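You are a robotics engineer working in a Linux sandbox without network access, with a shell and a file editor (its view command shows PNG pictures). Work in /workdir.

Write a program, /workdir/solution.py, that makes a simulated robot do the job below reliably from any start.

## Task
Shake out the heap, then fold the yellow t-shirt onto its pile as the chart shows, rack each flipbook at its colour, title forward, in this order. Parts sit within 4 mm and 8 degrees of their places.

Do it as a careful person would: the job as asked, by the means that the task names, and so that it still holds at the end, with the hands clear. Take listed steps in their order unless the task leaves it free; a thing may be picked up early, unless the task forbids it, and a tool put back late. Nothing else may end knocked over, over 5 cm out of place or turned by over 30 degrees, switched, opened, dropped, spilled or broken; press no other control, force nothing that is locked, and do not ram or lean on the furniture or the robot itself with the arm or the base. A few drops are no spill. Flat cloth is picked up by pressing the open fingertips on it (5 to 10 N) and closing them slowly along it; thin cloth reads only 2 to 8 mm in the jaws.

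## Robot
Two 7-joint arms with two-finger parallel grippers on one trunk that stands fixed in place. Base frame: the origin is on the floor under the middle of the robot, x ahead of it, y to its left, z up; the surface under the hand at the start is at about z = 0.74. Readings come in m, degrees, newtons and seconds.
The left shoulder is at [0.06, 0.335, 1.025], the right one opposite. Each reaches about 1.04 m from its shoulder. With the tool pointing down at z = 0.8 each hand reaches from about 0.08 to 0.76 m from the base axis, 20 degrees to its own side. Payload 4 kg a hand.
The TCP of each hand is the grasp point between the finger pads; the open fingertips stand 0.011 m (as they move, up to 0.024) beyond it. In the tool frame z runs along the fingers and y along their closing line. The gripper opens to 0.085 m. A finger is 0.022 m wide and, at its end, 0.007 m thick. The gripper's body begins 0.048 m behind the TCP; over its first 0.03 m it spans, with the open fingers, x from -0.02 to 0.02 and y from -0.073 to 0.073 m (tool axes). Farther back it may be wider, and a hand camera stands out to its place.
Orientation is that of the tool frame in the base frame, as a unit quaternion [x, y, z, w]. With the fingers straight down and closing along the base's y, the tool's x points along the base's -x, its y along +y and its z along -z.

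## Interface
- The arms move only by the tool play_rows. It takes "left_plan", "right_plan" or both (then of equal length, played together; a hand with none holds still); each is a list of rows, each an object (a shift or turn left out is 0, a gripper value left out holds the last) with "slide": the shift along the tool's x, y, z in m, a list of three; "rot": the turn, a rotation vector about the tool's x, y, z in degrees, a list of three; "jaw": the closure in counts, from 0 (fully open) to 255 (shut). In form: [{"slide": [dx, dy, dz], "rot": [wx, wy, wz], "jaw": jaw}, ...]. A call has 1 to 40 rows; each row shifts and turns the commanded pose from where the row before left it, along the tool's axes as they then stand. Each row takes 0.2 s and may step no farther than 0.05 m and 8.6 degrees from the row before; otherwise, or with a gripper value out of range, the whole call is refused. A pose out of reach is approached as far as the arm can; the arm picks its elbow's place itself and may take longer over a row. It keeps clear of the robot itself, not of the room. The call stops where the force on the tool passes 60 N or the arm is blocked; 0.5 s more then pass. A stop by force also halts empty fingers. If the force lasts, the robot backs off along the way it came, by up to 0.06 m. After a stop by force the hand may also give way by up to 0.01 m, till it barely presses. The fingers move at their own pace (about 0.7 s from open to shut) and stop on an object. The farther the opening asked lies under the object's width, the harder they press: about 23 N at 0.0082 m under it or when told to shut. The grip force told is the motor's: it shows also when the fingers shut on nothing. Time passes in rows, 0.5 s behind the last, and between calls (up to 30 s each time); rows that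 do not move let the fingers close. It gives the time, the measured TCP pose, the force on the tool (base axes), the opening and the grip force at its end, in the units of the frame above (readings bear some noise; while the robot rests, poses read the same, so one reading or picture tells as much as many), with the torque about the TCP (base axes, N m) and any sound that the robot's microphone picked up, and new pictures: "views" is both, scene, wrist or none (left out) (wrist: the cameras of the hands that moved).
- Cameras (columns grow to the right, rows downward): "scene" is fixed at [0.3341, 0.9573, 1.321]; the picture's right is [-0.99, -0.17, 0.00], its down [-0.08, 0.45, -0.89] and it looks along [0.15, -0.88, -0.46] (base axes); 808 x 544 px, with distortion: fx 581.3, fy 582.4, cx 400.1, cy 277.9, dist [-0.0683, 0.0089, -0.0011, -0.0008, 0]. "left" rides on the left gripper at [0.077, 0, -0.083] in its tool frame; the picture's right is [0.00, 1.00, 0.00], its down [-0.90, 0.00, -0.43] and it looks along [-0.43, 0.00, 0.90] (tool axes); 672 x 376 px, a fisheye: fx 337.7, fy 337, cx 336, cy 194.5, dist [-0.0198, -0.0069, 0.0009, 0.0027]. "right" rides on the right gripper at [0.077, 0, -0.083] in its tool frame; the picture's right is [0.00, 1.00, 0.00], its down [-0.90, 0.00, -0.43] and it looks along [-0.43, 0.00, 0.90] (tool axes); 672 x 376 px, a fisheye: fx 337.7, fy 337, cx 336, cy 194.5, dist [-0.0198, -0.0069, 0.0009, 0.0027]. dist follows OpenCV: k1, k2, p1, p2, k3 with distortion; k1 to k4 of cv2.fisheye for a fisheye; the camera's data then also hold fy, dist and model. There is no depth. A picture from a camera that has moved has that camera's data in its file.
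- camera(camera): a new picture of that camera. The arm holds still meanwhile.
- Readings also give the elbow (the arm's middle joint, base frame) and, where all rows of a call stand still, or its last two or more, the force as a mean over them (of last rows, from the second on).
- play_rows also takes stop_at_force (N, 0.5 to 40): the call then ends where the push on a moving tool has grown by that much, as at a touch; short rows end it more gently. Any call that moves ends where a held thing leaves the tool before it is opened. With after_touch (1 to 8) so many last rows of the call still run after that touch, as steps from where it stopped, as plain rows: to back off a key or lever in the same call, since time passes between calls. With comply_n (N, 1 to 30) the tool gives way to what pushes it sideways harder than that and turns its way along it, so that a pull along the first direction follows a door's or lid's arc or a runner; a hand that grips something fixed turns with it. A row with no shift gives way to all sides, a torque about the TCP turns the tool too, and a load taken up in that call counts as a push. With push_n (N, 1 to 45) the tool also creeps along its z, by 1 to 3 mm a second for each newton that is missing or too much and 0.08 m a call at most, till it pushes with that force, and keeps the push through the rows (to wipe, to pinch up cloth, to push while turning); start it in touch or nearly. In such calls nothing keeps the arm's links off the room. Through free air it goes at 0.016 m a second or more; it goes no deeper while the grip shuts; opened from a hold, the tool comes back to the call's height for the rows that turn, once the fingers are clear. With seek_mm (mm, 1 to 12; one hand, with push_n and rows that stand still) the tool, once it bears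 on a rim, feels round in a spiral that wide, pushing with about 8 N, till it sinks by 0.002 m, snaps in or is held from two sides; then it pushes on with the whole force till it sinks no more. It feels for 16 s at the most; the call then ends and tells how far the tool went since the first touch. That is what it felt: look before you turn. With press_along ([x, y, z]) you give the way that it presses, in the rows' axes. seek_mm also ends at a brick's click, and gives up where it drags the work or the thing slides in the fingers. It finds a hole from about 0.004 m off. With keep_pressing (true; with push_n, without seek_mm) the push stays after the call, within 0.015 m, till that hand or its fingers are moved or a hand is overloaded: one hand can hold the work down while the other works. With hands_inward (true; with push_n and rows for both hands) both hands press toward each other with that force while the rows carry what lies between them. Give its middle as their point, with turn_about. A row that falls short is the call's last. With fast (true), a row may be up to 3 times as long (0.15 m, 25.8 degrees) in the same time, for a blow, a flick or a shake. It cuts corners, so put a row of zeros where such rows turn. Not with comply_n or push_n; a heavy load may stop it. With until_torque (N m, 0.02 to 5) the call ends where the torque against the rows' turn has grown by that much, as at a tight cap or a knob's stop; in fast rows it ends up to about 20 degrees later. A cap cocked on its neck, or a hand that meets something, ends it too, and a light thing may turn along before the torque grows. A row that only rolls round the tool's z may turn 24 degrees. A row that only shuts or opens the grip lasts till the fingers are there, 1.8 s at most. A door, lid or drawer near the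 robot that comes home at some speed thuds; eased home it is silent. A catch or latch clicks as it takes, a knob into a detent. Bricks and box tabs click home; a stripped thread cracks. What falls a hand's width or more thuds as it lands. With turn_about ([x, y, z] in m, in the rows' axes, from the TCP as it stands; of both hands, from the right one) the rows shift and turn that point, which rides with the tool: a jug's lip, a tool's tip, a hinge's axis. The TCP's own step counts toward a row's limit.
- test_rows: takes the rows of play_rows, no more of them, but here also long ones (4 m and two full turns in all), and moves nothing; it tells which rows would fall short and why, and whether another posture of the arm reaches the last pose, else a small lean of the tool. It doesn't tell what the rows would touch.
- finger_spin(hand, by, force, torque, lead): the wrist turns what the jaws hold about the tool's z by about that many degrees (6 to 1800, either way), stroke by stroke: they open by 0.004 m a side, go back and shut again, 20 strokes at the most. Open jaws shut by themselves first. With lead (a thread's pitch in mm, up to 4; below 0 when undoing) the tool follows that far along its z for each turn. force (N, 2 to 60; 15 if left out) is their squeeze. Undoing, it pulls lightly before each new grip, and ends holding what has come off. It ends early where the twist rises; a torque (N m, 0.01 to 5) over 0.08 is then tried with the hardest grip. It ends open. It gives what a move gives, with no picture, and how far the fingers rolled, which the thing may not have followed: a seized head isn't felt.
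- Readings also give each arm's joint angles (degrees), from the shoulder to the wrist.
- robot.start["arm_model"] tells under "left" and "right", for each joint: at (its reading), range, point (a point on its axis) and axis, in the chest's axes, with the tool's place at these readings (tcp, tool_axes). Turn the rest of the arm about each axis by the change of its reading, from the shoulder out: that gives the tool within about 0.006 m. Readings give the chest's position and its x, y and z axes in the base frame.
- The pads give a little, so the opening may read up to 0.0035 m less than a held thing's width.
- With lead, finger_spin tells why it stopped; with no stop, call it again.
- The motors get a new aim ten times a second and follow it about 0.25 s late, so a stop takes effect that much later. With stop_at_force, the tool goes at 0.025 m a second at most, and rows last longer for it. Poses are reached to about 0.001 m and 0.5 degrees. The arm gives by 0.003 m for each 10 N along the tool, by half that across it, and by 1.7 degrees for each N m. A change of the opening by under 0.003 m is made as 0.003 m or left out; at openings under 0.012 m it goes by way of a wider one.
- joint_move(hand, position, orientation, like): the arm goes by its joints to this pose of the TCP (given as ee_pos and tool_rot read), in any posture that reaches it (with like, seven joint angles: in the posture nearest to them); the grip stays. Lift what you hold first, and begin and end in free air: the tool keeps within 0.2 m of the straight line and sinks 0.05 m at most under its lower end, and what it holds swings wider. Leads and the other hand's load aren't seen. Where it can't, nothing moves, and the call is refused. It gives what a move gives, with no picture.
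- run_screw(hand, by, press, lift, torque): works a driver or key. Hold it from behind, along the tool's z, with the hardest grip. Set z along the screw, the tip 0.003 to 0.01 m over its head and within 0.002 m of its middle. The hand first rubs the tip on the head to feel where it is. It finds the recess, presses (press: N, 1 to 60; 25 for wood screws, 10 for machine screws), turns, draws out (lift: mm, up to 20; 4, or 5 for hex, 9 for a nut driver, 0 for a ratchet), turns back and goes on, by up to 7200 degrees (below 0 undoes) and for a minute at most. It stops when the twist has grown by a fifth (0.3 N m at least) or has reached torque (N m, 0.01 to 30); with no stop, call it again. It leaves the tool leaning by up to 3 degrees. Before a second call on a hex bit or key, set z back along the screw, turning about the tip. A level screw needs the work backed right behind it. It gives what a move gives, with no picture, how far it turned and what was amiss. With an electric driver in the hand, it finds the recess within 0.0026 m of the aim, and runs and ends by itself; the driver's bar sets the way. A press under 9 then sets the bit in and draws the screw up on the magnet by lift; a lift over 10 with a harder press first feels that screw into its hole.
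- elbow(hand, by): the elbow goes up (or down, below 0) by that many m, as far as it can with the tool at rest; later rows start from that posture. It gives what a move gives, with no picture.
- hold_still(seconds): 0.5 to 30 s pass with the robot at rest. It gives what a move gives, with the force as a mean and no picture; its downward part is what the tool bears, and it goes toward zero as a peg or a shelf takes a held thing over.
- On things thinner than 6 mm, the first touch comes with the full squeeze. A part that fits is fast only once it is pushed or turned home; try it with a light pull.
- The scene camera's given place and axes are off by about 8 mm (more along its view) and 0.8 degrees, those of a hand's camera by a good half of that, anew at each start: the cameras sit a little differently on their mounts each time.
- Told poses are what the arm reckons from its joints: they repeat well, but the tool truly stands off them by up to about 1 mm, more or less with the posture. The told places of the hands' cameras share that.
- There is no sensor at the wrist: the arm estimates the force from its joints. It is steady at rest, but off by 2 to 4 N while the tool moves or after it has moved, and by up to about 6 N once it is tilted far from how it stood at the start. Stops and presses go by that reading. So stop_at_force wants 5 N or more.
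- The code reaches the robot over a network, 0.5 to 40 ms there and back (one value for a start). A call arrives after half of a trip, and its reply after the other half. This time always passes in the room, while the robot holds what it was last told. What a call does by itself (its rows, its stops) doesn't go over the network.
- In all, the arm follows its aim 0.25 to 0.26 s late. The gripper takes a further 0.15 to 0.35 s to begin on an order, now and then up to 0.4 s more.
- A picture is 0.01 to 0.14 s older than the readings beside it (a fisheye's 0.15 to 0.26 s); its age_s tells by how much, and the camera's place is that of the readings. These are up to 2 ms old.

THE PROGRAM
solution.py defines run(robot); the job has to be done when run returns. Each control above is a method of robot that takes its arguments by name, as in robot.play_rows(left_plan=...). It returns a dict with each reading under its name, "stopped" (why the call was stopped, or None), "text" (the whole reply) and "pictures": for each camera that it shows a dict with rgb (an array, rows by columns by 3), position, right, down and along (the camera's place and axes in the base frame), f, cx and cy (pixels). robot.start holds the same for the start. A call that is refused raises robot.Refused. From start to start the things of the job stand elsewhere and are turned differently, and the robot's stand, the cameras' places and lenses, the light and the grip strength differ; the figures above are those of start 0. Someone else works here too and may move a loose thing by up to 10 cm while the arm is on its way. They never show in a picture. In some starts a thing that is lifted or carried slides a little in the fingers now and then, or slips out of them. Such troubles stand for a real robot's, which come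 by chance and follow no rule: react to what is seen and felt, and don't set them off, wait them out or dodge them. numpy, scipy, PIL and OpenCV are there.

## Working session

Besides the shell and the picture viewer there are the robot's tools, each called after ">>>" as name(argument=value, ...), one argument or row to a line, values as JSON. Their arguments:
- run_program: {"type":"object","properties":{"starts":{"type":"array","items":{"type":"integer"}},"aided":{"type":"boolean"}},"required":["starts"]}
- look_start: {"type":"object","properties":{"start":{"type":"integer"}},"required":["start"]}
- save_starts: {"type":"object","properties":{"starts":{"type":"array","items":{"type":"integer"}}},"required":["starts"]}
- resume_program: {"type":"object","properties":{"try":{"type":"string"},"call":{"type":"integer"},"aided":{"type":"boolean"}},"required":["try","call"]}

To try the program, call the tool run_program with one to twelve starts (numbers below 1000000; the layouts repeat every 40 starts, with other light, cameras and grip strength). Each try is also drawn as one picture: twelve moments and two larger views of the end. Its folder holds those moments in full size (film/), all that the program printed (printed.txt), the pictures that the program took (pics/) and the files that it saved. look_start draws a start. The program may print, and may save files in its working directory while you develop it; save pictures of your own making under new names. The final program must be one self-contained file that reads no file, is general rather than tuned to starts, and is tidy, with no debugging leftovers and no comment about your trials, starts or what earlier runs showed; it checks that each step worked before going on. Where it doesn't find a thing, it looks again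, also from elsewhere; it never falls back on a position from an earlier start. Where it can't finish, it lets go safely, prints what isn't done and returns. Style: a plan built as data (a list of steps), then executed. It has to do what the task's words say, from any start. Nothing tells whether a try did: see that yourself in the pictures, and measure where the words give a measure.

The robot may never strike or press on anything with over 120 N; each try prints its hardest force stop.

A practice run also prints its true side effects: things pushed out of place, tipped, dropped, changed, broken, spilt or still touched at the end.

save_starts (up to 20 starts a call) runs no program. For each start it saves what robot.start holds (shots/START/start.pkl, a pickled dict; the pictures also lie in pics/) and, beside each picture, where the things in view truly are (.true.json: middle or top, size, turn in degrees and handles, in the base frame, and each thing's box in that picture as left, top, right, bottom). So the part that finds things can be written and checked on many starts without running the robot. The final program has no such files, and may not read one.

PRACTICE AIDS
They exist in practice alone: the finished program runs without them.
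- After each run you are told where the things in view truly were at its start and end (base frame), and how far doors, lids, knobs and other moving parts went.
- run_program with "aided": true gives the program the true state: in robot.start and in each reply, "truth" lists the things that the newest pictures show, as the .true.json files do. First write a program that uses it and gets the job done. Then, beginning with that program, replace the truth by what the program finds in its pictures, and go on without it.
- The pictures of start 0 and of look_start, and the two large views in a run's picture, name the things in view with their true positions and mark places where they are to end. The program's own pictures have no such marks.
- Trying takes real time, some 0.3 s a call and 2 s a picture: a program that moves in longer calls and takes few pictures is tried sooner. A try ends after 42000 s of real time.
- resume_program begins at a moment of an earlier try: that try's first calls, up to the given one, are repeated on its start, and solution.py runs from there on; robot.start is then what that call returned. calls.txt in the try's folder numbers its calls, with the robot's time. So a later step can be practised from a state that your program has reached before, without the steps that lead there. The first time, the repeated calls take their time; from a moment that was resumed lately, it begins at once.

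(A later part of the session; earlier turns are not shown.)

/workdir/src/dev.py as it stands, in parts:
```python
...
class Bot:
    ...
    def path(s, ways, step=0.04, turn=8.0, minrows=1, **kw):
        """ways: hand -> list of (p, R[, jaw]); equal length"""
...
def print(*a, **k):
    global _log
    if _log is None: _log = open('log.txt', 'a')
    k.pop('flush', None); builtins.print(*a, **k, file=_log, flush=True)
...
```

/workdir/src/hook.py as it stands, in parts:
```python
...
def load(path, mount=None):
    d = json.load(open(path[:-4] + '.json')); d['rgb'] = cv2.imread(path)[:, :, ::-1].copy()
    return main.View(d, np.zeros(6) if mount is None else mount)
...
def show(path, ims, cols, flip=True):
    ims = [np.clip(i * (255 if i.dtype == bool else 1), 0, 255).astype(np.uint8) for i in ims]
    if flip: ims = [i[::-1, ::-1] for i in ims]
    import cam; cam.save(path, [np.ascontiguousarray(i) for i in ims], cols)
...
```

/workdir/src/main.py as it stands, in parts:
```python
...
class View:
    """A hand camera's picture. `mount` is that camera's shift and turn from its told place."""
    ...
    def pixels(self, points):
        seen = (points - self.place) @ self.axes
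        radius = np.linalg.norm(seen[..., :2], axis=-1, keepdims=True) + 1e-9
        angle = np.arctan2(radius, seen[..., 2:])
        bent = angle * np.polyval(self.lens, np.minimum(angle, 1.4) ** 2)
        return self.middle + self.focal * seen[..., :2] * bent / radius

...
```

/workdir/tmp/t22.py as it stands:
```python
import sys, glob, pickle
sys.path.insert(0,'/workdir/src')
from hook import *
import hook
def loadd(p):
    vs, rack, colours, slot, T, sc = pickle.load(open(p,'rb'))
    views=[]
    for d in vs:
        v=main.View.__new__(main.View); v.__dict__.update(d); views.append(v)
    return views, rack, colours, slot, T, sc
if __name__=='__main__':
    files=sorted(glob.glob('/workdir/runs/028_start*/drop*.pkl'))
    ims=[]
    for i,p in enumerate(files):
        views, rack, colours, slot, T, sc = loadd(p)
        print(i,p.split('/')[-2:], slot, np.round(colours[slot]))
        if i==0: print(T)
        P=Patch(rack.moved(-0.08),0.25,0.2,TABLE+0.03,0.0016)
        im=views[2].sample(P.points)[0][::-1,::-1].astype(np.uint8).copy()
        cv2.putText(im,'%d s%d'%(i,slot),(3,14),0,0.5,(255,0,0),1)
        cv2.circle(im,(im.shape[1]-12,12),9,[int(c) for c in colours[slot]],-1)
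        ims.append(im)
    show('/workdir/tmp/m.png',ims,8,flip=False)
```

>>> run_program(
  starts=[61,79,104,105,106,107,108,109,110,111,113,116],
  aided=true,
)

```text
start 61: the program ran to its end; ended at 1188 s after 492 calls; force stops 0; side effects: none; picture: runs/029_start61/film.png
truly, at the start (base frame, m): yellow t-shirt middle [0.714, -0.437, 0.774], its own corners (two of the hem, then the upper outer ends) [[0.78, -0.417, 0.742], [0.726, -0.432, 0.741], [0.659, -0.356, 0.741], [0.795, -0.498, 0.745]], the middle of its top edge [0.625, -0.459, 0.742], 21% lying open; pocket flipbook middle [0.315, 0.163, 0.801], turned -90.0 degrees; pocket flipbook middle [0.37, 0.247, 0.801], turned -90.0 degrees; pocket flipbook middle [0.26, 0.163, 0.801], turned -90.0 degrees; pocket flipbook middle [0.37, 0.163, 0.801], turned -90.0 degrees; pocket flipbook middle [0.26, 0.247, 0.801], turned -90.0 degrees; pocket flipbook middle [0.315, 0.247, 0.801], turned -90.0 degrees; sales rack middle [0.483, 0.205, 0.781], turned -90.0 degrees; sales rack board middle [0.395, 0.205, 0.75], turned -90.0 degrees; folded yellow t-shirt middle [0.37, -0.462, 0.78], turned -89.0 degrees; folded yellow t-shirt middle [0.38, -0.458, 0.759], turned -92.0 degrees; shirt pile board middle [0.375, -0.457, 0.744], turned -90.0 degrees; folding chart middle [0.87, -0.026, 0.873], turned -75.0 degrees
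truly, at the end (base frame, m): yellow t-shirt middle [0.714, -0.437, 0.774], its own corners (two of the hem, then the upper outer ends) [[0.78, -0.417, 0.742], [0.726, -0.432, 0.741], [0.659, -0.356, 0.741], [0.795, -0.498, 0.745]], the middle of its top edge [0.625, -0.459, 0.742], 21% lying open; pocket flipbook middle [0.408, 0.243, 0.775], turned -90.0 degrees; pocket flipbook middle [0.447, 0.168, 0.809], turned -89.0 degrees; pocket flipbook middle [0.49, 0.244, 0.829], turned -90.0 degrees; pocket flipbook middle [0.491, 0.167, 0.829], turned -89.0 degrees; pocket flipbook middle [0.534, 0.244, 0.849], turned -90.0 degrees; pocket flipbook middle [0.535, 0.167, 0.849], turned -90.0 degrees; sales rack middle [0.482, 0.205, 0.781], turned -90.0 degrees; sales rack board middle [0.395, 0.205, 0.75], turned -90.0 degrees; folded yellow t-shirt middle [0.37, -0.462, 0.78], turned -89.0 degrees; folded yellow t-shirt middle [0.38, -0.458, 0.759], turned -92.0 degrees; shirt pile board middle [0.375, -0.457, 0.744], turned -90.0 degrees

start 79: the program ran to its end; ended at 498 s after 239 calls; force stops 0; side effects: none; picture: runs/029_start79/film.png
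truly, at the start (base frame, m): yellow t-shirt middle [0.721, -0.231, 0.774], its own corners (two of the hem, then the upper outer ends) [[0.791, -0.231, 0.742], [0.735, -0.231, 0.741], [0.693, -0.137, 0.741], [0.781, -0.313, 0.745]], the middle of its top edge [0.63, -0.226, 0.742], 21% lying open; pocket flipbook middle [0.315, 0.363, 0.801], turned -90.0 degrees; pocket flipbook middle [0.37, 0.447, 0.801], turned -90.0 degrees; pocket flipbook middle [0.26, 0.363, 0.801], turned -90.0 degrees; pocket flipbook middle [0.37, 0.363, 0.801], turned -90.0 degrees; pocket flipbook middle [0.26, 0.447, 0.801], turned -90.0 degrees; pocket flipbook middle [0.315, 0.447, 0.801], turned -90.0 degrees; sales rack middle [0.483, 0.405, 0.781], turned -90.0 degrees; sales rack board middle [0.395, 0.405, 0.75], turned -90.0 degrees; folded yellow t-shirt middle [0.365, -0.252, 0.78], turned -83.0 degrees; folded yellow t-shirt middle [0.377, -0.243, 0.759], turned -86.0 degrees; shirt pile board middle [0.37, -0.247, 0.744], turned -85.0 degrees
truly, at the end (base frame, m): yellow t-shirt middle [0.721, -0.231, 0.774], its own corners (two of the hem, then the upper outer ends) [[0.791, -0.231, 0.742], [0.735, -0.231, 0.741], [0.693, -0.137, 0.741], [0.781, -0.313, 0.745]], the middle of its top edge [0.63, -0.226, 0.742], 21% lying open; pocket flipbook middle [0.448, 0.443, 0.809], turned -90.0 degrees; pocket flipbook middle [0.448, 0.367, 0.809], turned -90.0 degrees; pocket flipbook middle [0.492, 0.442, 0.829], turned -90.0 degrees; pocket flipbook middle [0.491, 0.366, 0.829], turned -90.0 degrees; pocket flipbook middle [0.536, 0.444, 0.849], turned -90.0 degrees; pocket flipbook middle [0.536, 0.366, 0.849], turned -90.0 degrees; sales rack middle [0.484, 0.405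, 0.781], turned -90.0 degrees; sales rack board middle [0.395, 0.405, 0.75], turned -90.0 degrees; folded yellow t-shirt middle [0.365, -0.252, 0.78], turned -83.0 degrees; folded yellow t-shirt middle [0.377, -0.243, 0.759], turned -86.0 degrees; shirt pile board middle [0.37, -0.247, 0.744], turned -85.0 degrees

start 104: the program ran to its end; ended at 458 s after 227 calls; force stops 0; side effects: none; picture: runs/029_start104/film.png
truly, at the start (base frame, m): yellow t-shirt middle [0.697, -0.028, 0.774], its own corners (two of the hem, then the upper outer ends) [[0.764, -0.01, 0.742], [0.71, -0.024, 0.741], [0.646, 0.056, 0.741], [0.776, -0.092, 0.745]], the middle of its top edge [0.608, -0.046, 0.742], 21% lying open; pocket flipbook middle [0.315, 0.563, 0.801], turned -90.0 degrees; pocket flipbook middle [0.37, 0.647, 0.801], turned -90.0 degrees; pocket flipbook middle [0.26, 0.563, 0.801], turned -90.0 degrees; pocket flipbook middle [0.37, 0.563, 0.801], turned -90.0 degrees; pocket flipbook middle [0.26, 0.647, 0.801], turned -90.0 degrees; pocket flipbook middle [0.315, 0.647, 0.801], turned -90.0 degrees; folded yellow t-shirt middle [0.355, -0.078, 0.78], turned -91.0 degrees; folded yellow t-shirt middle [0.365, -0.076, 0.759], turned -93.0 degrees; sales rack middle [0.483, 0.605, 0.781], turned -90.0 degrees; shirt pile board middle [0.361, -0.073, 0.744], turned -92.0 degrees; sales rack board middle [0.395, 0.605, 0.75], turned -90.0 degrees
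truly, at the end (base frame, m): yellow t-shirt middle [0.697, -0.028, 0.774], its own corners (two of the hem, then the upper outer ends) [[0.764, -0.01, 0.742], [0.71, -0.024, 0.741], [0.646, 0.056, 0.741], [0.776, -0.092, 0.745]], the middle of its top edge [0.608, -0.046, 0.742], 21% lying open; pocket flipbook middle [0.447, 0.644, 0.809], turned -89.0 degrees; pocket flipbook middle [0.448, 0.567, 0.809], turned -90.0 degrees; pocket flipbook middle [0.491, 0.643, 0.829], turned -90.0 degrees; pocket flipbook middle [0.492, 0.567, 0.829], turned -90.0 degrees; pocket flipbook middle [0.535, 0.644, 0.849], turned -90.0 degrees; pocket flipbook middle [0.535, 0.567, 0.849], turned -89.0 degrees; sales rack middle [0.483, 0.605, 0.781], turned -90.0 degrees; sales rack board middle [0.395, 0.605, 0.75], turned -90.0 degrees; folded yellow t-shirt middle [0.355, -0.078, 0.78], turned -91.0 degrees; folded yellow t-shirt middle [0.365, -0.076, 0.759], turned -93.0 degrees; shirt pile board middle [0.361, -0.073, 0.744], turned -92.0 degrees

start 105: the program ran to its end; ended at 1047 s after 444 calls; force stops 0; side effects: none; picture: runs/029_start105/film.png
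truly, at the start (base frame, m): yellow t-shirt middle [0.704, -0.482, 0.774], its own corners (two of the hem, then the upper outer ends) [[0.773, -0.48, 0.742], [0.717, -0.481, 0.741], [0.673, -0.389, 0.741], [0.766, -0.562, 0.745]], the middle of its top edge [0.612, -0.48, 0.742], 21% lying open; pocket flipbook middle [0.315, 0.163, 0.801], turned -90.0 degrees; pocket flipbook middle [0.37, 0.247, 0.801], turned -90.0 degrees; pocket flipbook middle [0.26, 0.163, 0.801], turned -90.0 degrees; pocket flipbook middle [0.37, 0.163, 0.801], turned -90.0 degrees; pocket flipbook middle [0.26, 0.247, 0.801], turned -90.0 degrees; pocket flipbook middle [0.315, 0.247, 0.801], turned -90.0 degrees; sales rack middle [0.483, 0.205, 0.781], turned -90.0 degrees; sales rack board middle [0.395, 0.205, 0.75], turned -90.0 degrees; folding chart middle [0.834, 0.071, 0.873], turned -77.0 degrees
truly, at the end (base frame, m): yellow t-shirt middle [0.704, -0.482, 0.774], its own corners (two of the hem, then the upper outer ends) [[0.773, -0.48, 0.742], [0.717, -0.481, 0.741], [0.673, -0.389, 0.741], [0.766, -0.562, 0.745]], the middle of its top edge [0.612, -0.48, 0.742], 21% lying open; pocket flipbook middle [0.448, 0.243, 0.809], turned -90.0 degrees; pocket flipbook middle [0.428, 0.163, 0.782], turned -90.0 degrees; pocket flipbook middle [0.492, 0.243, 0.829], turned -89.0 degrees; pocket flipbook middle [0.482, 0.167, 0.802], turned -90.0 degrees; pocket flipbook middle [0.535, 0.244, 0.849], turned -90.0 degrees; pocket flipbook middle [0.54, 0.167, 0.849], turned -90.0 degrees; sales rack middle [0.483, 0.205, 0.781], turned -90.0 degrees; sales rack board middle [0.395, 0.205, 0.75], turned -90.0 degrees; folded yellow t-shirt middle [0.404, -0.548, 0.78], turned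 -85.0 degrees; folded yellow t-shirt middle [0.416, -0.54, 0.759], turned -88.0 degrees; shirt pile board middle [0.409, -0.543, 0.744], turned -86.0 degrees; folding chart middle [0.834, 0.071, 0.873], turned -77.0 degrees

start 106: the program ran to its end; ended at 460 s after 224 calls; force stops 0; side effects: none; picture: runs/029_start106/film.png
truly, at the start (base frame, m): yellow t-shirt middle [0.872, -0.326, 0.774], its own corners (two of the hem, then the upper outer ends) [[0.938, -0.346, 0.742], [0.885, -0.329, 0.741], [0.871, -0.228, 0.741], [0.906, -0.422, 0.745]], the middle of its top edge [0.785, -0.296, 0.742], 21% lying open; pocket flipbook middle [0.465, 0.313, 0.801], turned -90.0 degrees; pocket flipbook middle [0.52, 0.397, 0.801], turned -90.0 degrees; pocket flipbook middle [0.41, 0.313, 0.801], turned -90.0 degrees; pocket flipbook middle [0.52, 0.313, 0.801], turned -90.0 degrees; pocket flipbook middle [0.41, 0.397, 0.801], turned -90.0 degrees; pocket flipbook middle [0.465, 0.397, 0.801], turned -90.0 degrees; sales rack board middle [0.545, 0.355, 0.75], turned -90.0 degrees; sales rack middle [0.633, 0.355, 0.781], turned -90.0 degrees
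truly, at the end (base frame, m): yellow t-shirt middle [0.872, -0.326, 0.774], its own corners (two of the hem, then the upper outer ends) [[0.938, -0.346, 0.742], [0.885, -0.329, 0.741], [0.871, -0.228, 0.741], [0.906, -0.422, 0.745]], the middle of its top edge [0.785, -0.296, 0.742], 21% lying open; pocket flipbook middle [0.596, 0.393, 0.809], turned -91.0 degrees; pocket flipbook middle [0.597, 0.317, 0.809], turned -90.0 degrees; pocket flipbook middle [0.641, 0.393, 0.829], turned -90.0 degrees; pocket flipbook middle [0.641, 0.316, 0.829], turned -90.0 degrees; pocket flipbook middle [0.685, 0.393, 0.849], turned -90.0 degrees; pocket flipbook middle [0.684, 0.316, 0.849], turned -90.0 degrees; sales rack middle [0.633, 0.355, 0.781], turned -90.0 degrees; sales rack board middle [0.545, 0.355, 0.75], turned -90.0 degrees; folded yellow t-shirt middle [0.557, -0.382, 0.78], turned -87.0 degrees; folded yellow t-shirt middle [0.569, -0.376, 0.759], turned -89.0 degrees; shirt pile board middle [0.562, -0.377, 0.744], turned -88.0 degrees

start 107: the program ran to its end; ended at 1907 s after 796 calls; force stops 0; side effects: none; picture: runs/029_start107/film.png
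truly, at the start (base frame, m): yellow t-shirt middle [0.792, -0.355, 0.774], its own corners (two of the hem, then the upper outer ends) [[0.855, -0.326, 0.742], [0.804, -0.349, 0.741], [0.728, -0.281, 0.741], [0.88, -0.405, 0.745]], the middle of its top edge [0.707, -0.387, 0.742], 21% lying open; pocket flipbook middle [0.415, 0.263, 0.801], turned -90.0 degrees; pocket flipbook middle [0.47, 0.347, 0.801], turned -90.0 degrees; pocket flipbook middle [0.36, 0.263, 0.801], turned -90.0 degrees; pocket flipbook middle [0.47, 0.263, 0.801], turned -90.0 degrees; pocket flipbook middle [0.36, 0.347, 0.801], turned -90.0 degrees; pocket flipbook middle [0.415, 0.347, 0.801], turned -90.0 degrees; sales rack middle [0.583, 0.305, 0.781], turned -90.0 degrees; sales rack board middle [0.495, 0.305, 0.75], turned -90.0 degrees; folded yellow t-shirt middle [0.474, -0.409, 0.78], turned -78.0 degrees; folded yellow t-shirt middle [0.484, -0.396, 0.759], turned -81.0 degrees; shirt pile board middle [0.478, -0.403, 0.744], turned -79.0 degrees
truly, at the end (base frame, m): yellow t-shirt middle [0.792, -0.355, 0.774], its own corners (two of the hem, then the upper outer ends) [[0.855, -0.326, 0.742], [0.804, -0.349, 0.741], [0.728, -0.281, 0.741], [0.88, -0.405, 0.745]], the middle of its top edge [0.707, -0.387, 0.742], 21% lying open; pocket flipbook middle [0.548, 0.343, 0.809], turned -90.0 degrees; pocket flipbook middle [0.694, 0.269, 0.774], turned -90.0 degrees; pocket flipbook middle [0.527, 0.418, 0.778], turned 90.0 degrees; pocket flipbook middle [0.514, 0.262, 0.774], turned -90.0 degrees; pocket flipbook middle [0.636, 0.342, 0.849], turned -91.0 degrees; pocket flipbook middle [0.42, 0.095, 0.746], turned 141.0 degrees; sales rack middle [0.584, 0.305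, 0.781], turned -90.0 degrees; sales rack board middle [0.495, 0.305, 0.75], turned -90.0 degrees; folded yellow t-shirt middle [0.474, -0.409, 0.78], turned -78.0 degrees; folded yellow t-shirt middle [0.484, -0.396, 0.759], turned -81.0 degrees; shirt pile board middle [0.478, -0.403, 0.744], turned -79.0 degrees

start 108: the program ran to its end; ended at 507 s after 243 calls; force stops 0; side effects: none; picture: runs/029_start108/film.png
truly, at the start (base frame, m): yellow t-shirt middle [0.846, -0.267, 0.774], its own corners (two of the hem, then the upper outer ends) [[0.913, -0.283, 0.742], [0.859, -0.27, 0.741], [0.84, -0.17, 0.741], [0.885, -0.361, 0.745]], the middle of its top edge [0.758, -0.241, 0.742], 21% lying open; pocket flipbook middle [0.465, 0.313, 0.801], turned -90.0 degrees; pocket flipbook middle [0.52, 0.397, 0.801], turned -90.0 degrees; pocket flipbook middle [0.41, 0.313, 0.801], turned -90.0 degrees; pocket flipbook middle [0.52, 0.313, 0.801], turned -90.0 degrees; pocket flipbook middle [0.41, 0.397, 0.801], turned -90.0 degrees; pocket flipbook middle [0.465, 0.397, 0.801], turned -90.0 degrees; sales rack board middle [0.545, 0.355, 0.75], turned -90.0 degrees; sales rack middle [0.633, 0.355, 0.781], turned -90.0 degrees
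truly, at the end (base frame, m): yellow t-shirt middle [0.846, -0.267, 0.774], its own corners (two of the hem, then the upper outer ends) [[0.913, -0.283, 0.742], [0.859, -0.27, 0.741], [0.84, -0.17, 0.741], [0.885, -0.361, 0.745]], the middle of its top edge [0.758, -0.241, 0.742], 21% lying open; pocket flipbook middle [0.598, 0.393, 0.809], turned -90.0 degrees; pocket flipbook middle [0.598, 0.318, 0.809], turned -90.0 degrees; pocket flipbook middle [0.642, 0.393, 0.829], turned -90.0 degrees; pocket flipbook middle [0.641, 0.317, 0.829], turned -90.0 degrees; pocket flipbook middle [0.686, 0.393, 0.849], turned -90.0 degrees; pocket flipbook middle [0.686, 0.317, 0.849], turned -90.0 degrees; sales rack middle [0.633, 0.355, 0.781], turned -90.0 degrees; sales rack board middle [0.545, 0.355, 0.75], turned -90.0 degrees; folded yellow t-shirt middle [0.551, -0.296, 0.78], turned -92.0 degrees; folded yellow t-shirt middle [0.561, -0.296, 0.759], turned -95.0 degrees; shirt pile board middle [0.556, -0.292, 0.744], turned -94.0 degrees

start 109: the program ran to its end; ended at 799 s after 373 calls; force stops 0; side effects: none; picture: runs/029_start109/film.png
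truly, at the start (base frame, m): yellow t-shirt middle [0.775, -0.456, 0.774], its own corners (two of the hem, then the upper outer ends) [[0.844, -0.446, 0.742], [0.788, -0.453, 0.741], [0.733, -0.367, 0.741], [0.846, -0.528, 0.745]], the middle of its top edge [0.684, -0.464, 0.742], 21% lying open; pocket flipbook middle [0.415, 0.163, 0.801], turned -90.0 degrees; pocket flipbook middle [0.47, 0.247, 0.801], turned -90.0 degrees; pocket flipbook middle [0.36, 0.163, 0.801], turned -90.0 degrees; pocket flipbook middle [0.47, 0.163, 0.801], turned -90.0 degrees; pocket flipbook middle [0.36, 0.247, 0.801], turned -90.0 degrees; pocket flipbook middle [0.415, 0.247, 0.801], turned -90.0 degrees; sales rack board middle [0.495, 0.205, 0.75], turned -90.0 degrees; sales rack middle [0.583, 0.205, 0.781], turned -90.0 degrees; folded yellow t-shirt middle [0.472, -0.521, 0.78], turned -81.0 degrees
truly, at the end (base frame, m): yellow t-shirt middle [0.775, -0.456, 0.774], its own corners (two of the hem, then the upper outer ends) [[0.844, -0.446, 0.742], [0.788, -0.453, 0.741], [0.733, -0.367, 0.741], [0.846, -0.528, 0.745]], the middle of its top edge [0.684, -0.464, 0.742], 21% lying open; pocket flipbook middle [0.547, 0.243, 0.809], turned -90.0 degrees; pocket flipbook middle [0.547, 0.167, 0.809], turned -90.0 degrees; pocket flipbook middle [0.591, 0.243, 0.829], turned -90.0 degrees; pocket flipbook middle [0.591, 0.167, 0.829], turned -90.0 degrees; pocket flipbook middle [0.635, 0.243, 0.849], turned 89.0 degrees; pocket flipbook middle [0.634, 0.166, 0.849], turned -89.0 degrees; sales rack middle [0.583, 0.205, 0.781], turned -90.0 degrees; sales rack board middle [0.495, 0.205, 0.75], turned -90.0 degrees; folded yellow t-shirt middle [0.472, -0.521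, 0.78], turned -81.0 degrees; folded yellow t-shirt middle [0.483, -0.509, 0.759], turned -83.0 degrees; shirt pile board middle [0.477, -0.515, 0.744], turned -82.0 degrees

start 110: the program ran to its end; ended at 768 s after 341 calls; force stops 0; side effects: none; picture: runs/029_start110/film.png
truly, at the start (base frame, m): yellow t-shirt middle [0.743, -0.407, 0.774], its own corners (two of the hem, then the upper outer ends) [[0.808, -0.382, 0.742], [0.755, -0.402, 0.741], [0.683, -0.33, 0.741], [0.828, -0.462, 0.745]], the middle of its top edge [0.656, -0.435, 0.742], 21% lying open; pocket flipbook middle [0.365, 0.213, 0.801], turned -90.0 degrees; pocket flipbook middle [0.42, 0.297, 0.801], turned -90.0 degrees; pocket flipbook middle [0.31, 0.213, 0.801], turned -90.0 degrees; pocket flipbook middle [0.42, 0.213, 0.801], turned -90.0 degrees; pocket flipbook middle [0.31, 0.297, 0.801], turned -90.0 degrees; pocket flipbook middle [0.365, 0.297, 0.801], turned -90.0 degrees; sales rack board middle [0.445, 0.255, 0.75], turned -90.0 degrees; sales rack middle [0.533, 0.255, 0.781], turned -90.0 degrees; folded yellow t-shirt middle [0.444, -0.491, 0.78], turned -97.0 degrees
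truly, at the end (base frame, m): yellow t-shirt middle [0.743, -0.407, 0.774], its own corners (two of the hem, then the upper outer ends) [[0.808, -0.382, 0.742], [0.755, -0.402, 0.741], [0.683, -0.33, 0.741], [0.828, -0.462, 0.745]], the middle of its top edge [0.656, -0.435, 0.742], 21% lying open; pocket flipbook middle [0.496, 0.293, 0.809], turned -90.0 degrees; pocket flipbook middle [0.497, 0.217, 0.809], turned -91.0 degrees; pocket flipbook middle [0.541, 0.293, 0.829], turned -90.0 degrees; pocket flipbook middle [0.541, 0.218, 0.829], turned -90.0 degrees; pocket flipbook middle [0.584, 0.293, 0.849], turned -90.0 degrees; pocket flipbook middle [0.417, 0.25, 0.767], turned -85.0 degrees; sales rack middle [0.533, 0.256, 0.781], turned -90.0 degrees; sales rack board middle [0.445, 0.255, 0.75], turned -90.0 degrees; folded yellow t-shirt middle [0.444, -0.491, 0.78], turned -97.0 degrees; folded yellow t-shirt middle [0.454, -0.495, 0.759], turned -100.0 degrees; shirt pile board middle [0.449, -0.487, 0.744], turned -98.0 degrees

start 111: the program ran to its end; ended at 600 s after 305 calls; force stops 0; side effects: none; picture: runs/029_start111/film.png
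truly, at the start (base frame, m): yellow t-shirt middle [0.935, -0.409, 0.774], its own corners (two of the hem, then the upper outer ends) [[1.003, -0.419, 0.742], [0.948, -0.41, 0.741], [0.922, -0.312, 0.741], [0.981, -0.499, 0.745]], the middle of its top edge [0.846, -0.39, 0.742], 21% lying open; pocket flipbook middle [0.515, 0.213, 0.801], turned -90.0 degrees; pocket flipbook middle [0.57, 0.297, 0.801], turned -90.0 degrees; pocket flipbook middle [0.46, 0.213, 0.801], turned -90.0 degrees; pocket flipbook middle [0.57, 0.213, 0.801], turned -90.0 degrees; pocket flipbook middle [0.46, 0.297, 0.801], turned -90.0 degrees; pocket flipbook middle [0.515, 0.297, 0.801], turned -90.0 degrees; sales rack board middle [0.595, 0.255, 0.75], turned -90.0 degrees; sales rack middle [0.683, 0.255, 0.781], turned -90.0 degrees
truly, at the end (base frame, m): yellow t-shirt middle [0.935, -0.409, 0.774], its own corners (two of the hem, then the upper outer ends) [[1.003, -0.419, 0.742], [0.948, -0.41, 0.741], [0.922, -0.312, 0.741], [0.981, -0.499, 0.745]], the middle of its top edge [0.846, -0.39, 0.742], 21% lying open; pocket flipbook middle [0.647, 0.293, 0.809], turned -90.0 degrees; pocket flipbook middle [0.646, 0.218, 0.809], turned -90.0 degrees; pocket flipbook middle [0.691, 0.293, 0.829], turned -90.0 degrees; pocket flipbook middle [0.691, 0.217, 0.829], turned -90.0 degrees; pocket flipbook middle [0.735, 0.293, 0.849], turned -90.0 degrees; pocket flipbook middle [0.734, 0.217, 0.849], turned -90.0 degrees; sales rack middle [0.683, 0.255, 0.781], turned -90.0 degrees; sales rack board middle [0.595, 0.255, 0.75], turned -90.0 degrees; folded yellow t-shirt middle [0.583, -0.5, 0.78], turned -92.0 degrees; folded yellow t-shirt middle [0.593, -0.498, 0.759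], turned -94.0 degrees; shirt pile board middle [0.589, -0.495, 0.744], turned -93.0 degrees; folding chart middle [1.03, 0.083, 0.873], turned -103.0 degrees

start 113: the program ran to its end; ended at 851 s after 369 calls; force stops 0; side effects: none; picture: runs/029_start113/film.png
truly, at the start (base frame, m): yellow t-shirt middle [0.746, -0.499, 0.774], its own corners (two of the hem, then the upper outer ends) [[0.815, -0.509, 0.742], [0.759, -0.5, 0.741], [0.732, -0.402, 0.741], [0.793, -0.589, 0.745]], the middle of its top edge [0.657, -0.48, 0.742], 21% lying open; pocket flipbook middle [0.365, 0.113, 0.801], turned -90.0 degrees; pocket flipbook middle [0.42, 0.197, 0.801], turned -90.0 degrees; pocket flipbook middle [0.31, 0.113, 0.801], turned -90.0 degrees; pocket flipbook middle [0.42, 0.113, 0.801], turned -90.0 degrees; pocket flipbook middle [0.31, 0.197, 0.801], turned -90.0 degrees; pocket flipbook middle [0.365, 0.197, 0.801], turned -90.0 degrees; sales rack middle [0.533, 0.155, 0.781], turned -90.0 degrees; sales rack board middle [0.445, 0.155, 0.75], turned -90.0 degrees; folded yellow t-shirt middle [0.441, -0.522, 0.78], turned -87.0 degrees; folded yellow t-shirt middle [0.452, -0.516, 0.759], turned -89.0 degrees; shirt pile board middle [0.446, -0.517, 0.744], turned -88.0 degrees
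truly, at the end (base frame, m): yellow t-shirt middle [0.746, -0.499, 0.774], its own corners (two of the hem, then the upper outer ends) [[0.815, -0.509, 0.742], [0.759, -0.5, 0.741], [0.732, -0.402, 0.741], [0.793, -0.589, 0.745]], the middle of its top edge [0.657, -0.48, 0.742], 21% lying open; pocket flipbook middle [0.497, 0.194, 0.809], turned -89.0 degrees; pocket flipbook middle [0.496, 0.118, 0.809], turned -90.0 degrees; pocket flipbook middle [0.541, 0.194, 0.829], turned -90.0 degrees; pocket flipbook middle [0.54, 0.117, 0.829], turned -90.0 degrees; pocket flipbook middle [0.584, 0.194, 0.849], turned -90.0 degrees; pocket flipbook middle [0.584, 0.117, 0.849], turned -90.0 degrees; sales rack middle [0.533, 0.155, 0.781], turned -90.0 degrees; sales rack board middle [0.445, 0.155, 0.75], turned -90.0 degrees; folded yellow t-shirt middle [0.441, -0.522, 0.78], turned -87.0 degrees; folded yellow t-shirt middle [0.452, -0.516, 0.759], turned -89.0 degrees; shirt pile board middle [0.446, -0.517, 0.744], turned -88.0 degrees

start 116: the program ran to its end; ended at 934 s after 392 calls; force stops 0; side effects: none; picture: runs/029_start116/film.png
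truly, at the start (base frame, m): yellow t-shirt middle [0.794, -0.391, 0.774], its own corners (two of the hem, then the upper outer ends) [[0.862, -0.376, 0.742], [0.807, -0.387, 0.741], [0.747, -0.305, 0.741], [0.869, -0.458, 0.745]], the middle of its top edge [0.704, -0.404, 0.742], 21% lying open; pocket flipbook middle [0.415, 0.263, 0.801], turned -90.0 degrees; pocket flipbook middle [0.47, 0.347, 0.801], turned -90.0 degrees; pocket flipbook middle [0.36, 0.263, 0.801], turned -90.0 degrees; pocket flipbook middle [0.47, 0.263, 0.801], turned -90.0 degrees; pocket flipbook middle [0.36, 0.347, 0.801], turned -90.0 degrees; pocket flipbook middle [0.415, 0.347, 0.801], turned -90.0 degrees; sales rack board middle [0.495, 0.305, 0.75], turned -90.0 degrees; sales rack middle [0.583, 0.305, 0.781], turned -90.0 degrees; folded yellow t-shirt middle [0.472, -0.39, 0.78], turned -100.0 degrees; folded yellow t-shirt middle [0.482, -0.393, 0.759], turned -103.0 degrees; shirt pile board middle [0.478, -0.386, 0.744], turned -101.0 degrees
truly, at the end (base frame, m): yellow t-shirt middle [0.794, -0.391, 0.774], its own corners (two of the hem, then the upper outer ends) [[0.862, -0.376, 0.742], [0.807, -0.387, 0.741], [0.747, -0.305, 0.741], [0.869, -0.458, 0.745]], the middle of its top edge [0.704, -0.404, 0.742], 21% lying open; pocket flipbook middle [0.548, 0.343, 0.809], turned -91.0 degrees; pocket flipbook middle [0.635, 0.266, 0.849], turned -91.0 degrees; pocket flipbook middle [0.416, 0.199, 0.781], turned 90.0 degrees; pocket flipbook middle [0.591, 0.266, 0.829], turned -90.0 degrees; pocket flipbook middle [0.635, 0.342, 0.849], turned -91.0 degrees; pocket flipbook middle [0.719, 0.169, 0.746], turned -112.0 degrees; sales rack middle [0.583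, 0.305, 0.781], turned -90.0 degrees; sales rack board middle [0.495, 0.305, 0.75], turned -90.0 degrees; folded yellow t-shirt middle [0.472, -0.39, 0.78], turned -100.0 degrees; folded yellow t-shirt middle [0.482, -0.393, 0.759], turned -103.0 degrees; shirt pile board middle [0.478, -0.386, 0.744], turned -101.0 degrees
```

```bash
cd /workdir; for s in 61 79 104 105 106 107 108 109 110 111 113 116; do echo "== $s"; grep -E "^(DROP|FIT|Trouble|UNDONE|direct|stand|Traceback)" runs/029_start$s/log.txt | cut -c1-130 | sed -e 's/Grip(place.*//' -e "s/Trouble at 'rack the book of pocket/T/" | awk '!/dropped/' | head -${N:-26}; done
```

```text
== 61
DROP 1 0.2743742828776412
FIT 1 err [-2.2  0.5  6.1] tilt 92 98 yaw 47 90.0
FIT 1 err [-1.8 -2.   6.2] tilt 92 98 yaw 71 90.0
stand 
T 2': stopped in row 5 (left hand): the held thing left the tool; the commanded pose is now the 
FIT 1 err [-2.2 -2.8  6.5] tilt 90 96 yaw 22 90.0
FIT 1 err [-1.6 -2.5  5.9] tilt 89 96 yaw -47 90.0
stand 
DROP 4 0.6719356181922665
FIT 4 err [-14.7  13.1  -2.4] tilt 15 21 yaw -86 -90.0
FIT 4 err [-16.6   9.4  -5.3] tilt 9 21 yaw -88 -90.0
direct 
T 5': the fingers met something beside the book
FIT 4 err [-15.3  12.9  -2. ] tilt 15 21 yaw -88 -90.0
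FIT 4 err [-18.9  -1.3  -5.1] tilt 4 21 yaw -90 -90.0
direct 
Trouble at 'check the rack': 1 of the pockets lack their books
FIT 0 err [-2.   3.2 -2.5] tilt 80 99 yaw 90 -90.0
FIT 0 err [-2.5  3.5 -1.3] tilt 77 99 yaw 90 -90.0
T 1': the fingers cannot get at the book where it lies
FIT 0 err [-2.1  2.7 -3. ] tilt 80 99 yaw 90 -90.0
FIT 0 err [-2.6  3.1 -1.5] tilt 77 99 yaw 90 -90.0
T 1': the fingers cannot get at the book where it lies
FIT 0 err [-1.9  2.9 -2.3] tilt 80 99 yaw 90 -90.0
FIT 0 err [-2.1  2.9 -2. ] tilt 79 99 yaw 90 -90.0
T 1': the fingers cannot get at the book where it lies
== 79
DROP 1 0.8196023873768552
FIT 1 err [-1.5 -1.8 -0.3] tilt 14 16 yaw -89 -90.0
FIT 1 err [-1.5 -2.1  0.6] tilt 15 16 yaw -89 -90.0
stand 
DROP 4 -0.02837739319348556
FIT 4 err [ 6.   5.8 15.4] tilt 41 105 yaw -99 90.0
FIT 4 err [-2.8 -1.9  3.1] tilt 98 105 yaw 69 90.0
stand 
UNDONE []
== 104
DROP 2 0.7385648123695356
FIT 2 err [10.1 -1.4  3. ] tilt 44 66 yaw 99 -88.0
FIT 2 err [-1.8 -0.3 -2.4] tilt 64 66 yaw -89 -88.0
stand 
DROP 5 0.5921481486273471
T 6': stopped in row 5 (left hand): the held thing left the tool; the commanded pose is now the 
FIT 5 err [-1.3  0.8 11.9] tilt 1 0 yaw -89 -90.0
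FIT 5 err [-1.3  0.9 -2.8] tilt 1 0 yaw -90 -90.0
direct 
UNDONE []
== 105
DROP 0 0.5381953336015446
FIT 0 err [-1.7  1.9  2.8] tilt 100 101 yaw 95 90.0
FIT 0 err [-1.1 -2.3  5.1] tilt 98 101 yaw 95 90.0
stand 
DROP 3 0.8914597754812582
FIT 3 err [-1.6  0.1 -2.8] tilt 30 31 yaw -88 -90.0
FIT 3 err [-1.3 -0.1 -1.9] tilt 30 31 yaw -89 -90.0
direct 
Trouble at 'check the rack': 1 of the pockets lack their books
FIT 1 err [-1.4  0.4 -1.1] tilt 28 28 yaw -88 -90.0
FIT 1 err [-1.5  0.2 -1.8] tilt 28 28 yaw -89 -90.0
direct 
T 2': the fingers met something beside the book
FIT 1 err [-1.3 -0.  -1.3] tilt 28 28 yaw -89 -90.0
FIT 1 err [-1.3 -0.  -0.5] tilt 28 28 yaw -89 -90.0
direct 
T 4': the book is not in its holder
FIT 3 err [ 4.1  3.8 -4.1] tilt 44 54 yaw -87 -90.0
FIT 3 err [-1.   0.7 -1.2] tilt 51 54 yaw -88 -90.0
T 4': the fingers cannot get at the book where it lies
FIT 3 err [ 4.2  3.8 -4.5] tilt 44 54 yaw -85 -90.0
FIT 3 err [-1.   0.7 -1.2] tilt 50 54 yaw -89 -90.0
T 4': the fingers cannot get at the book where it lies
FIT 3 err [ 4.1  3.8 -5. ] tilt 44 54 yaw -85 -90.0
FIT 3 err [-0.7  0.8 -1.5] tilt 50 54 yaw -89 -90.0
T 4': the fingers cannot get at the book where it lies
== 106
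DROP 1 0.8824078554633357
FIT 1 err [-1.4 -1.2 -2.5] tilt 13 14 yaw -89 -90.0
FIT 1 err [-2.  -2.3 -1.7] tilt 14 14 yaw -91 -90.0
stand 
DROP 4 -0.059599847106342835
FIT 4 err [-24.8   4.    7.8] tilt 42 11 yaw -93 -90.0
FIT 4 err [-1.4 -0.1 -2.9] tilt 14 11 yaw -90 -90.0
direct 
UNDONE []
== 107
DROP 2 0.5485359194002578
T 3': the book is not to be seen
T 3': the book is not to be seen
T 3': the book is not to be seen
T 3': the book is not to be seen
T 4': stopped in row 5 (left hand): the held thing left the tool; the commanded pose is now the 
FIT 3 err [-61.9  11.8 -15.7] tilt 90 49 yaw 180 -90.0
FIT 3 err [-22.5 -87.8 -35.7] tilt 90 0 yaw -3 -90.0
stand 
T 4': the fingers met something beside the book
FIT 3 err [-79.5 -32.9 -23.3] tilt 91 49 yaw 92 -90.0
FIT 3 err [-74.4 -21.7 -27.4] tilt 90 49 yaw 115 -90.0
T 4': the fingers cannot get at the book where it lies
T 4': the book is not to be seen
FIT 3 err [-63.    0.5 -17. ] tilt 95 49 yaw -166 -90.0
FIT 3 err [-22.3 -86.8 -35.8] tilt 90 0 yaw -1 -90.0
stand 
T 4': the fingers met something beside the book
DROP 5 0.3776885693218641
FIT 5 err [-0.9 -1.2  0.9] tilt 90 90 yaw 115 115.0
FIT 5 err [-0.8 -1.2  0.2] tilt 90 90 yaw -65 115.0
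stand 
T 6': the book does not stand where it was put
FIT 5 err [-1.3 -3.4  1.1] tilt 11 180 yaw -48 136.0
FIT 5 err [-6.  -6.4  0.5] tilt 1 180 yaw -40 136.0
direct 
== 108
DROP 0 0.7559938173285949
FIT 0 err [-1.6  1.2  1. ] tilt 66 65 yaw -87 -87.0
FIT 0 err [-1.5  1.2  1.1] tilt 66 65 yaw -87 -87.0
stand 
DROP 3 0.5322751552695661
FIT 3 err [ 0.9 -0.5  0.1] tilt 90 90 yaw -79 -79.0
FIT 3 err [0.3 0.2 0. ] tilt 90 90 yaw -80 -79.0
stand 
UNDONE []
== 109
DROP 1 0.44374224891777925
FIT 1 err [-1.5 -0.3 -1.7] tilt 1 0 yaw -91 -91.0
FIT 1 err [-1.3 -0.4 -1.7] tilt 1 0 yaw -91 -91.0
direct 
DROP 4 0.741408845579748
FIT 4 err [ 3.6 -1.7  0.1] tilt 90 90 yaw -83 -83.0
FIT 4 err [ 2.2 -0.7  0.2] tilt 90 90 yaw -83 -83.0
stand 
T 5': the book does not stand where it was put
FIT 4 err [-0.2  5.5  9.1] tilt 80 90 yaw 145 -31.0
FIT 4 err [-0.1  2.9  0. ] tilt 90 90 yaw 149 -31.0
stand 
T 5': the book does not stand where it was put
direct 
Trouble at 'check the rack': 1 of the pockets lack their books
FIT 4 err [ -1.9  -2.9 -17.3] tilt 7 180 yaw -94 90.0
FIT 4 err [ -4.1  -1.9 -15. ] tilt 4 180 yaw -90 90.0
direct 
Trouble at 'check the rack': 1 of the pockets lack their books
UNDONE ['check the rack']
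== 110
DROP 2 0.8304928115103001
FIT 2 err [ 3.5 -1.3  0. ] tilt 90 90 yaw -91 -91.0
FIT 2 err [ 1.5  0.7 -1. ] tilt 90 90 yaw -90 -91.0
stand 
DROP 5 0.4124377812340627
FIT 5 err [ 0.6  0.2 -1.9] tilt 90 90 yaw 94 -85.0
FIT 5 err [ 0.  -0.  -2.4] tilt 90 90 yaw 94 -85.0
T 6': the fingers cannot get at the book where it lies
FIT 5 err [ 0.5  0.1 -2. ] tilt 90 90 yaw 94 -85.0
FIT 5 err [ 0.2  0.3 -1.6] tilt 89 90 yaw 95 -85.0
T 6': the fingers cannot get at the book where it lies
FIT 5 err [ 0.4  0.3 -2.1] tilt 90 90 yaw 94 -85.0
FIT 5 err [-0.3  0.3 -1.8] tilt 88 90 yaw 95 -85.0
T 6': the fingers cannot get at the book where it lies
FIT 5 err [ 0.3  0.  -2.3] tilt 91 90 yaw 94 -85.0
FIT 5 err [-0.1 -0.1 -2. ] tilt 89 90 yaw 95 -85.0
T 6': the fingers cannot get at the book where it lies
Trouble at 'check the rack': 1 of the pockets lack their books
Trouble at 'check the rack': 1 of the pockets lack their books
UNDONE ['rack the book of pocket 6', 'check the rack']
== 111
DROP 0 0.05366135595233287
FIT 0 err [-1.4  0.6  0.3] tilt 16 16 yaw -78 -80.0
FIT 0 err [-1.3  0.7 -0.4] tilt 16 16 yaw -79 -80.0
direct 
T 1': the book would not go into its pocket
FIT 0 err [-1.   0.8  2.2] tilt 18 18 yaw -80 -81.0
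FIT 0 err [-0.5  1.2  0.3] tilt 18 18 yaw -80 -81.0
direct 
DROP 3 0.06930330095896761
FIT 3 err [-0.8  1.2 -2.6] tilt 18 17 yaw -90 -90.0
FIT 3 err [-0.9  1.2 -1.8] tilt 17 17 yaw -90 -90.0
stand 
UNDONE []
== 113
DROP 2 -0.029421893719441622
FIT 2 err [-4.5 -3.9  0.8] tilt 78 102 yaw -78 89.0
FIT 2 err [-2.1  2.3  4.2] tilt 83 102 yaw -73 89.0
stand 
T 3': the fingers met something beside the book
FIT 2 err [-4.6  1.5  0.5] tilt 79 102 yaw -76 89.0
FIT 2 err [-2.   2.6  4.5] tilt 83 102 yaw -76 89.0
stand 
T 3': the book does not stand where it was put
FIT 2 err [  5.3 -19.8  19.2] tilt 46 180 yaw 29 44.0
FIT 2 err [-6.9  3.5  0.3] tilt 5 180 yaw -134 44.0
direct 
T 3': stopped in row 9 (left hand): the held thing left the tool; the commanded pose is now the 
FIT 2 err [-3.1 -0.4  0.3] tilt 90 90 yaw -125 55.0
FIT 2 err [-2.1  1.   0.3] tilt 90 90 yaw 56 55.0
stand 
DROP 5 0.05086894988975474
FIT 5 err [-0.6 -8.3  3.3] tilt 105 106 yaw 97 90.0
FIT 5 err [-0.7 -5.6  3.2] tilt 103 106 yaw 98 90.0
stand 
UNDONE []
== 116
DROP 2 0.07236976587136032
FIT 2 err [   6.2 -129.8   15.9] tilt 42 106 yaw 96 90.0
T 3': the book is not to be seen
FIT 2 err [   6.1 -134.4   19.5] tilt 39 106 yaw 96 90.0
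T 3': the book is not to be seen
FIT 2 err [   6.9 -127.    19.6] tilt 40 106 yaw 96 90.0
T 3': the book is not to be seen
FIT 2 err [   7.2 -130.4   16.8] tilt 42 106 yaw 96 90.0
T 3': the book is not to be seen
DROP 5 0.776922114636651
FIT 5 err [-0.7  0.4 -0.5] tilt 1 0 yaw -89 -90.0
FIT 5 err [-0.1 -0.1 -2.1] tilt 2 0 yaw -90 -90.0
direct 
Trouble at 'check the rack': 3 of the pockets lack their books
FIT 1 err [-0.6 -1.4 -2.3] tilt 2 0 yaw -91 -91.0
FIT 1 err [-1.  -0.8 -1.3] tilt 3 0 yaw -90 -91.0
direct 
FIT 5 err [ 0.7  0.8 -4.6] tilt 4 0 yaw -91 -90.0
FIT 5 err [-0.2  0.4 -0.4] tilt 2 0 yaw -90 -90.0
direct 
Trouble at 'check the rack': 3 of the pockets lack their books
UNDONE ['rack the book of pocket 3', 'check the rack']
```

```bash
cd /workdir; cat > tmp/t27.py <<'E'
import sys,time; sys.path.insert(0,'/workdir/tmp')
from t22 import *
import re
def cases():
    out=[]
    for d in sorted(glob.glob('/workdir/runs/029_start*')):
        fs=sorted(glob.glob(d+'/fit*.pkl')); prev=None
        for i,f in enumerate(fs):
            if not f.endswith('_4.pkl'): continue
            g=fs[i+1] if i+1<len(fs) and fs[i+1].endswith('_8.pkl') else f
            vs,rack,colours,slot,T,around=pickle.load(open(g,'rb'))
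            key=(slot,sorted(tuple(np.round(t['centre'],2)) for t in T))
            if key!=prev: out.append(g)
            prev=key
    return out
def loadf(p):
    vs,rack,colours,slot,T,around=pickle.load(open(p,'rb')); views=[]
    for d in vs:
        v=main.View.__new__(main.View); v.__dict__.update(d); views.append(v)
    return type("J",(),dict(rack=rack,colours=colours)),slot,views,T,around
if __name__=='__main__':
    C=cases()
    if len(sys.argv)==1:
        for i,p in enumerate(C): print(i,p.split('029_')[1],loadf(p)[1],end='; ')
    else:
        ims=[]
        for a in sys.argv[1:]:
            J,slot,views,T,around=loadf(C[int(a)])
            tt=min(T,key=lambda t:np.linalg.norm(np.array(t['centre'])-around)-(0.2 if t['tilt']>20 else 0))
            for v in views[-4:]:
                c=v.pixels(np.array(tt['centre'])); im=cv2.resize(cv2.getRectSubPix(v.rgb,(150,150),(float(c[0]),float(c[1]))),(240,240),interpolation=cv2.INTER_CUBIC)
                cv2.putText(im,a,(3,14),0,0.5,(255,0,0),1); ims.append(im)
        show('/workdir/tmp/m.png',ims,8,flip=False)
E
python3 tmp/t27.py
```

```text
0 start104/fit101_8.pkl 2; 1 start104/fit208_8.pkl 5; 2 start105/fit064_8.pkl 0; 3 start105/fit171_8.pkl 3; 4 start105/fit257_8.pkl 1; 5 start105/fit361_8.pkl 3; 6 start106/fit081_8.pkl 1; 7 start106/fit188_8.pkl 4; 8 start107/fit085_4.pkl 2; 9 start107/fit179_8.pkl 3; 10 start107/fit338_8.pkl 5; 11 start107/fit386_8.pkl 5; 12 start107/fit467_8.pkl 5; 13 start107/fit526_8.pkl 1; 14 start107/fit605_8.pkl 1; 15 start107/fit743_8.pkl 5; 16 start108/fit064_8.pkl 0; 17 start108/fit172_8.pkl 3; 18 start109/fit081_8.pkl 1; 19 start109/fit173_8.pkl 4; 20 start109/fit221_8.pkl 4; 21 start109/fit269_8.pkl 4; 22 start109/fit348_8.pkl 4; 23 start110/fit098_8.pkl 2; 24 start110/fit211_8.pkl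 5; 25 start111/fit064_8.pkl 0; 26 start111/fit237_8.pkl 3; 27 start113/fit099_8.pkl 2; 28 start113/fit186_8.pkl 2; 29 start113/fit225_8.pkl 2; 30 start113/fit333_8.pkl 5; 31 start116/fit098_8.pkl 2; 32 start116/fit266_8.pkl 5; 33 start116/fit318_8.pkl 1; 34 start116/fit371_8.pkl 5; 35 start61/fit081_8.pkl 1; 36 start61/fit122_8.pkl 1; 37 start61/fit229_8.pkl 4; 38 start61/fit335_8.pkl 0; 39 start79/fit081_8.pkl 1; 40 start79/fit188_8.pkl 4; 
```

```bash
cd /workdir; python3 tmp/t27.py 10 20 24 27 8 31 11 38 5 9
```

```text
(no output)
```

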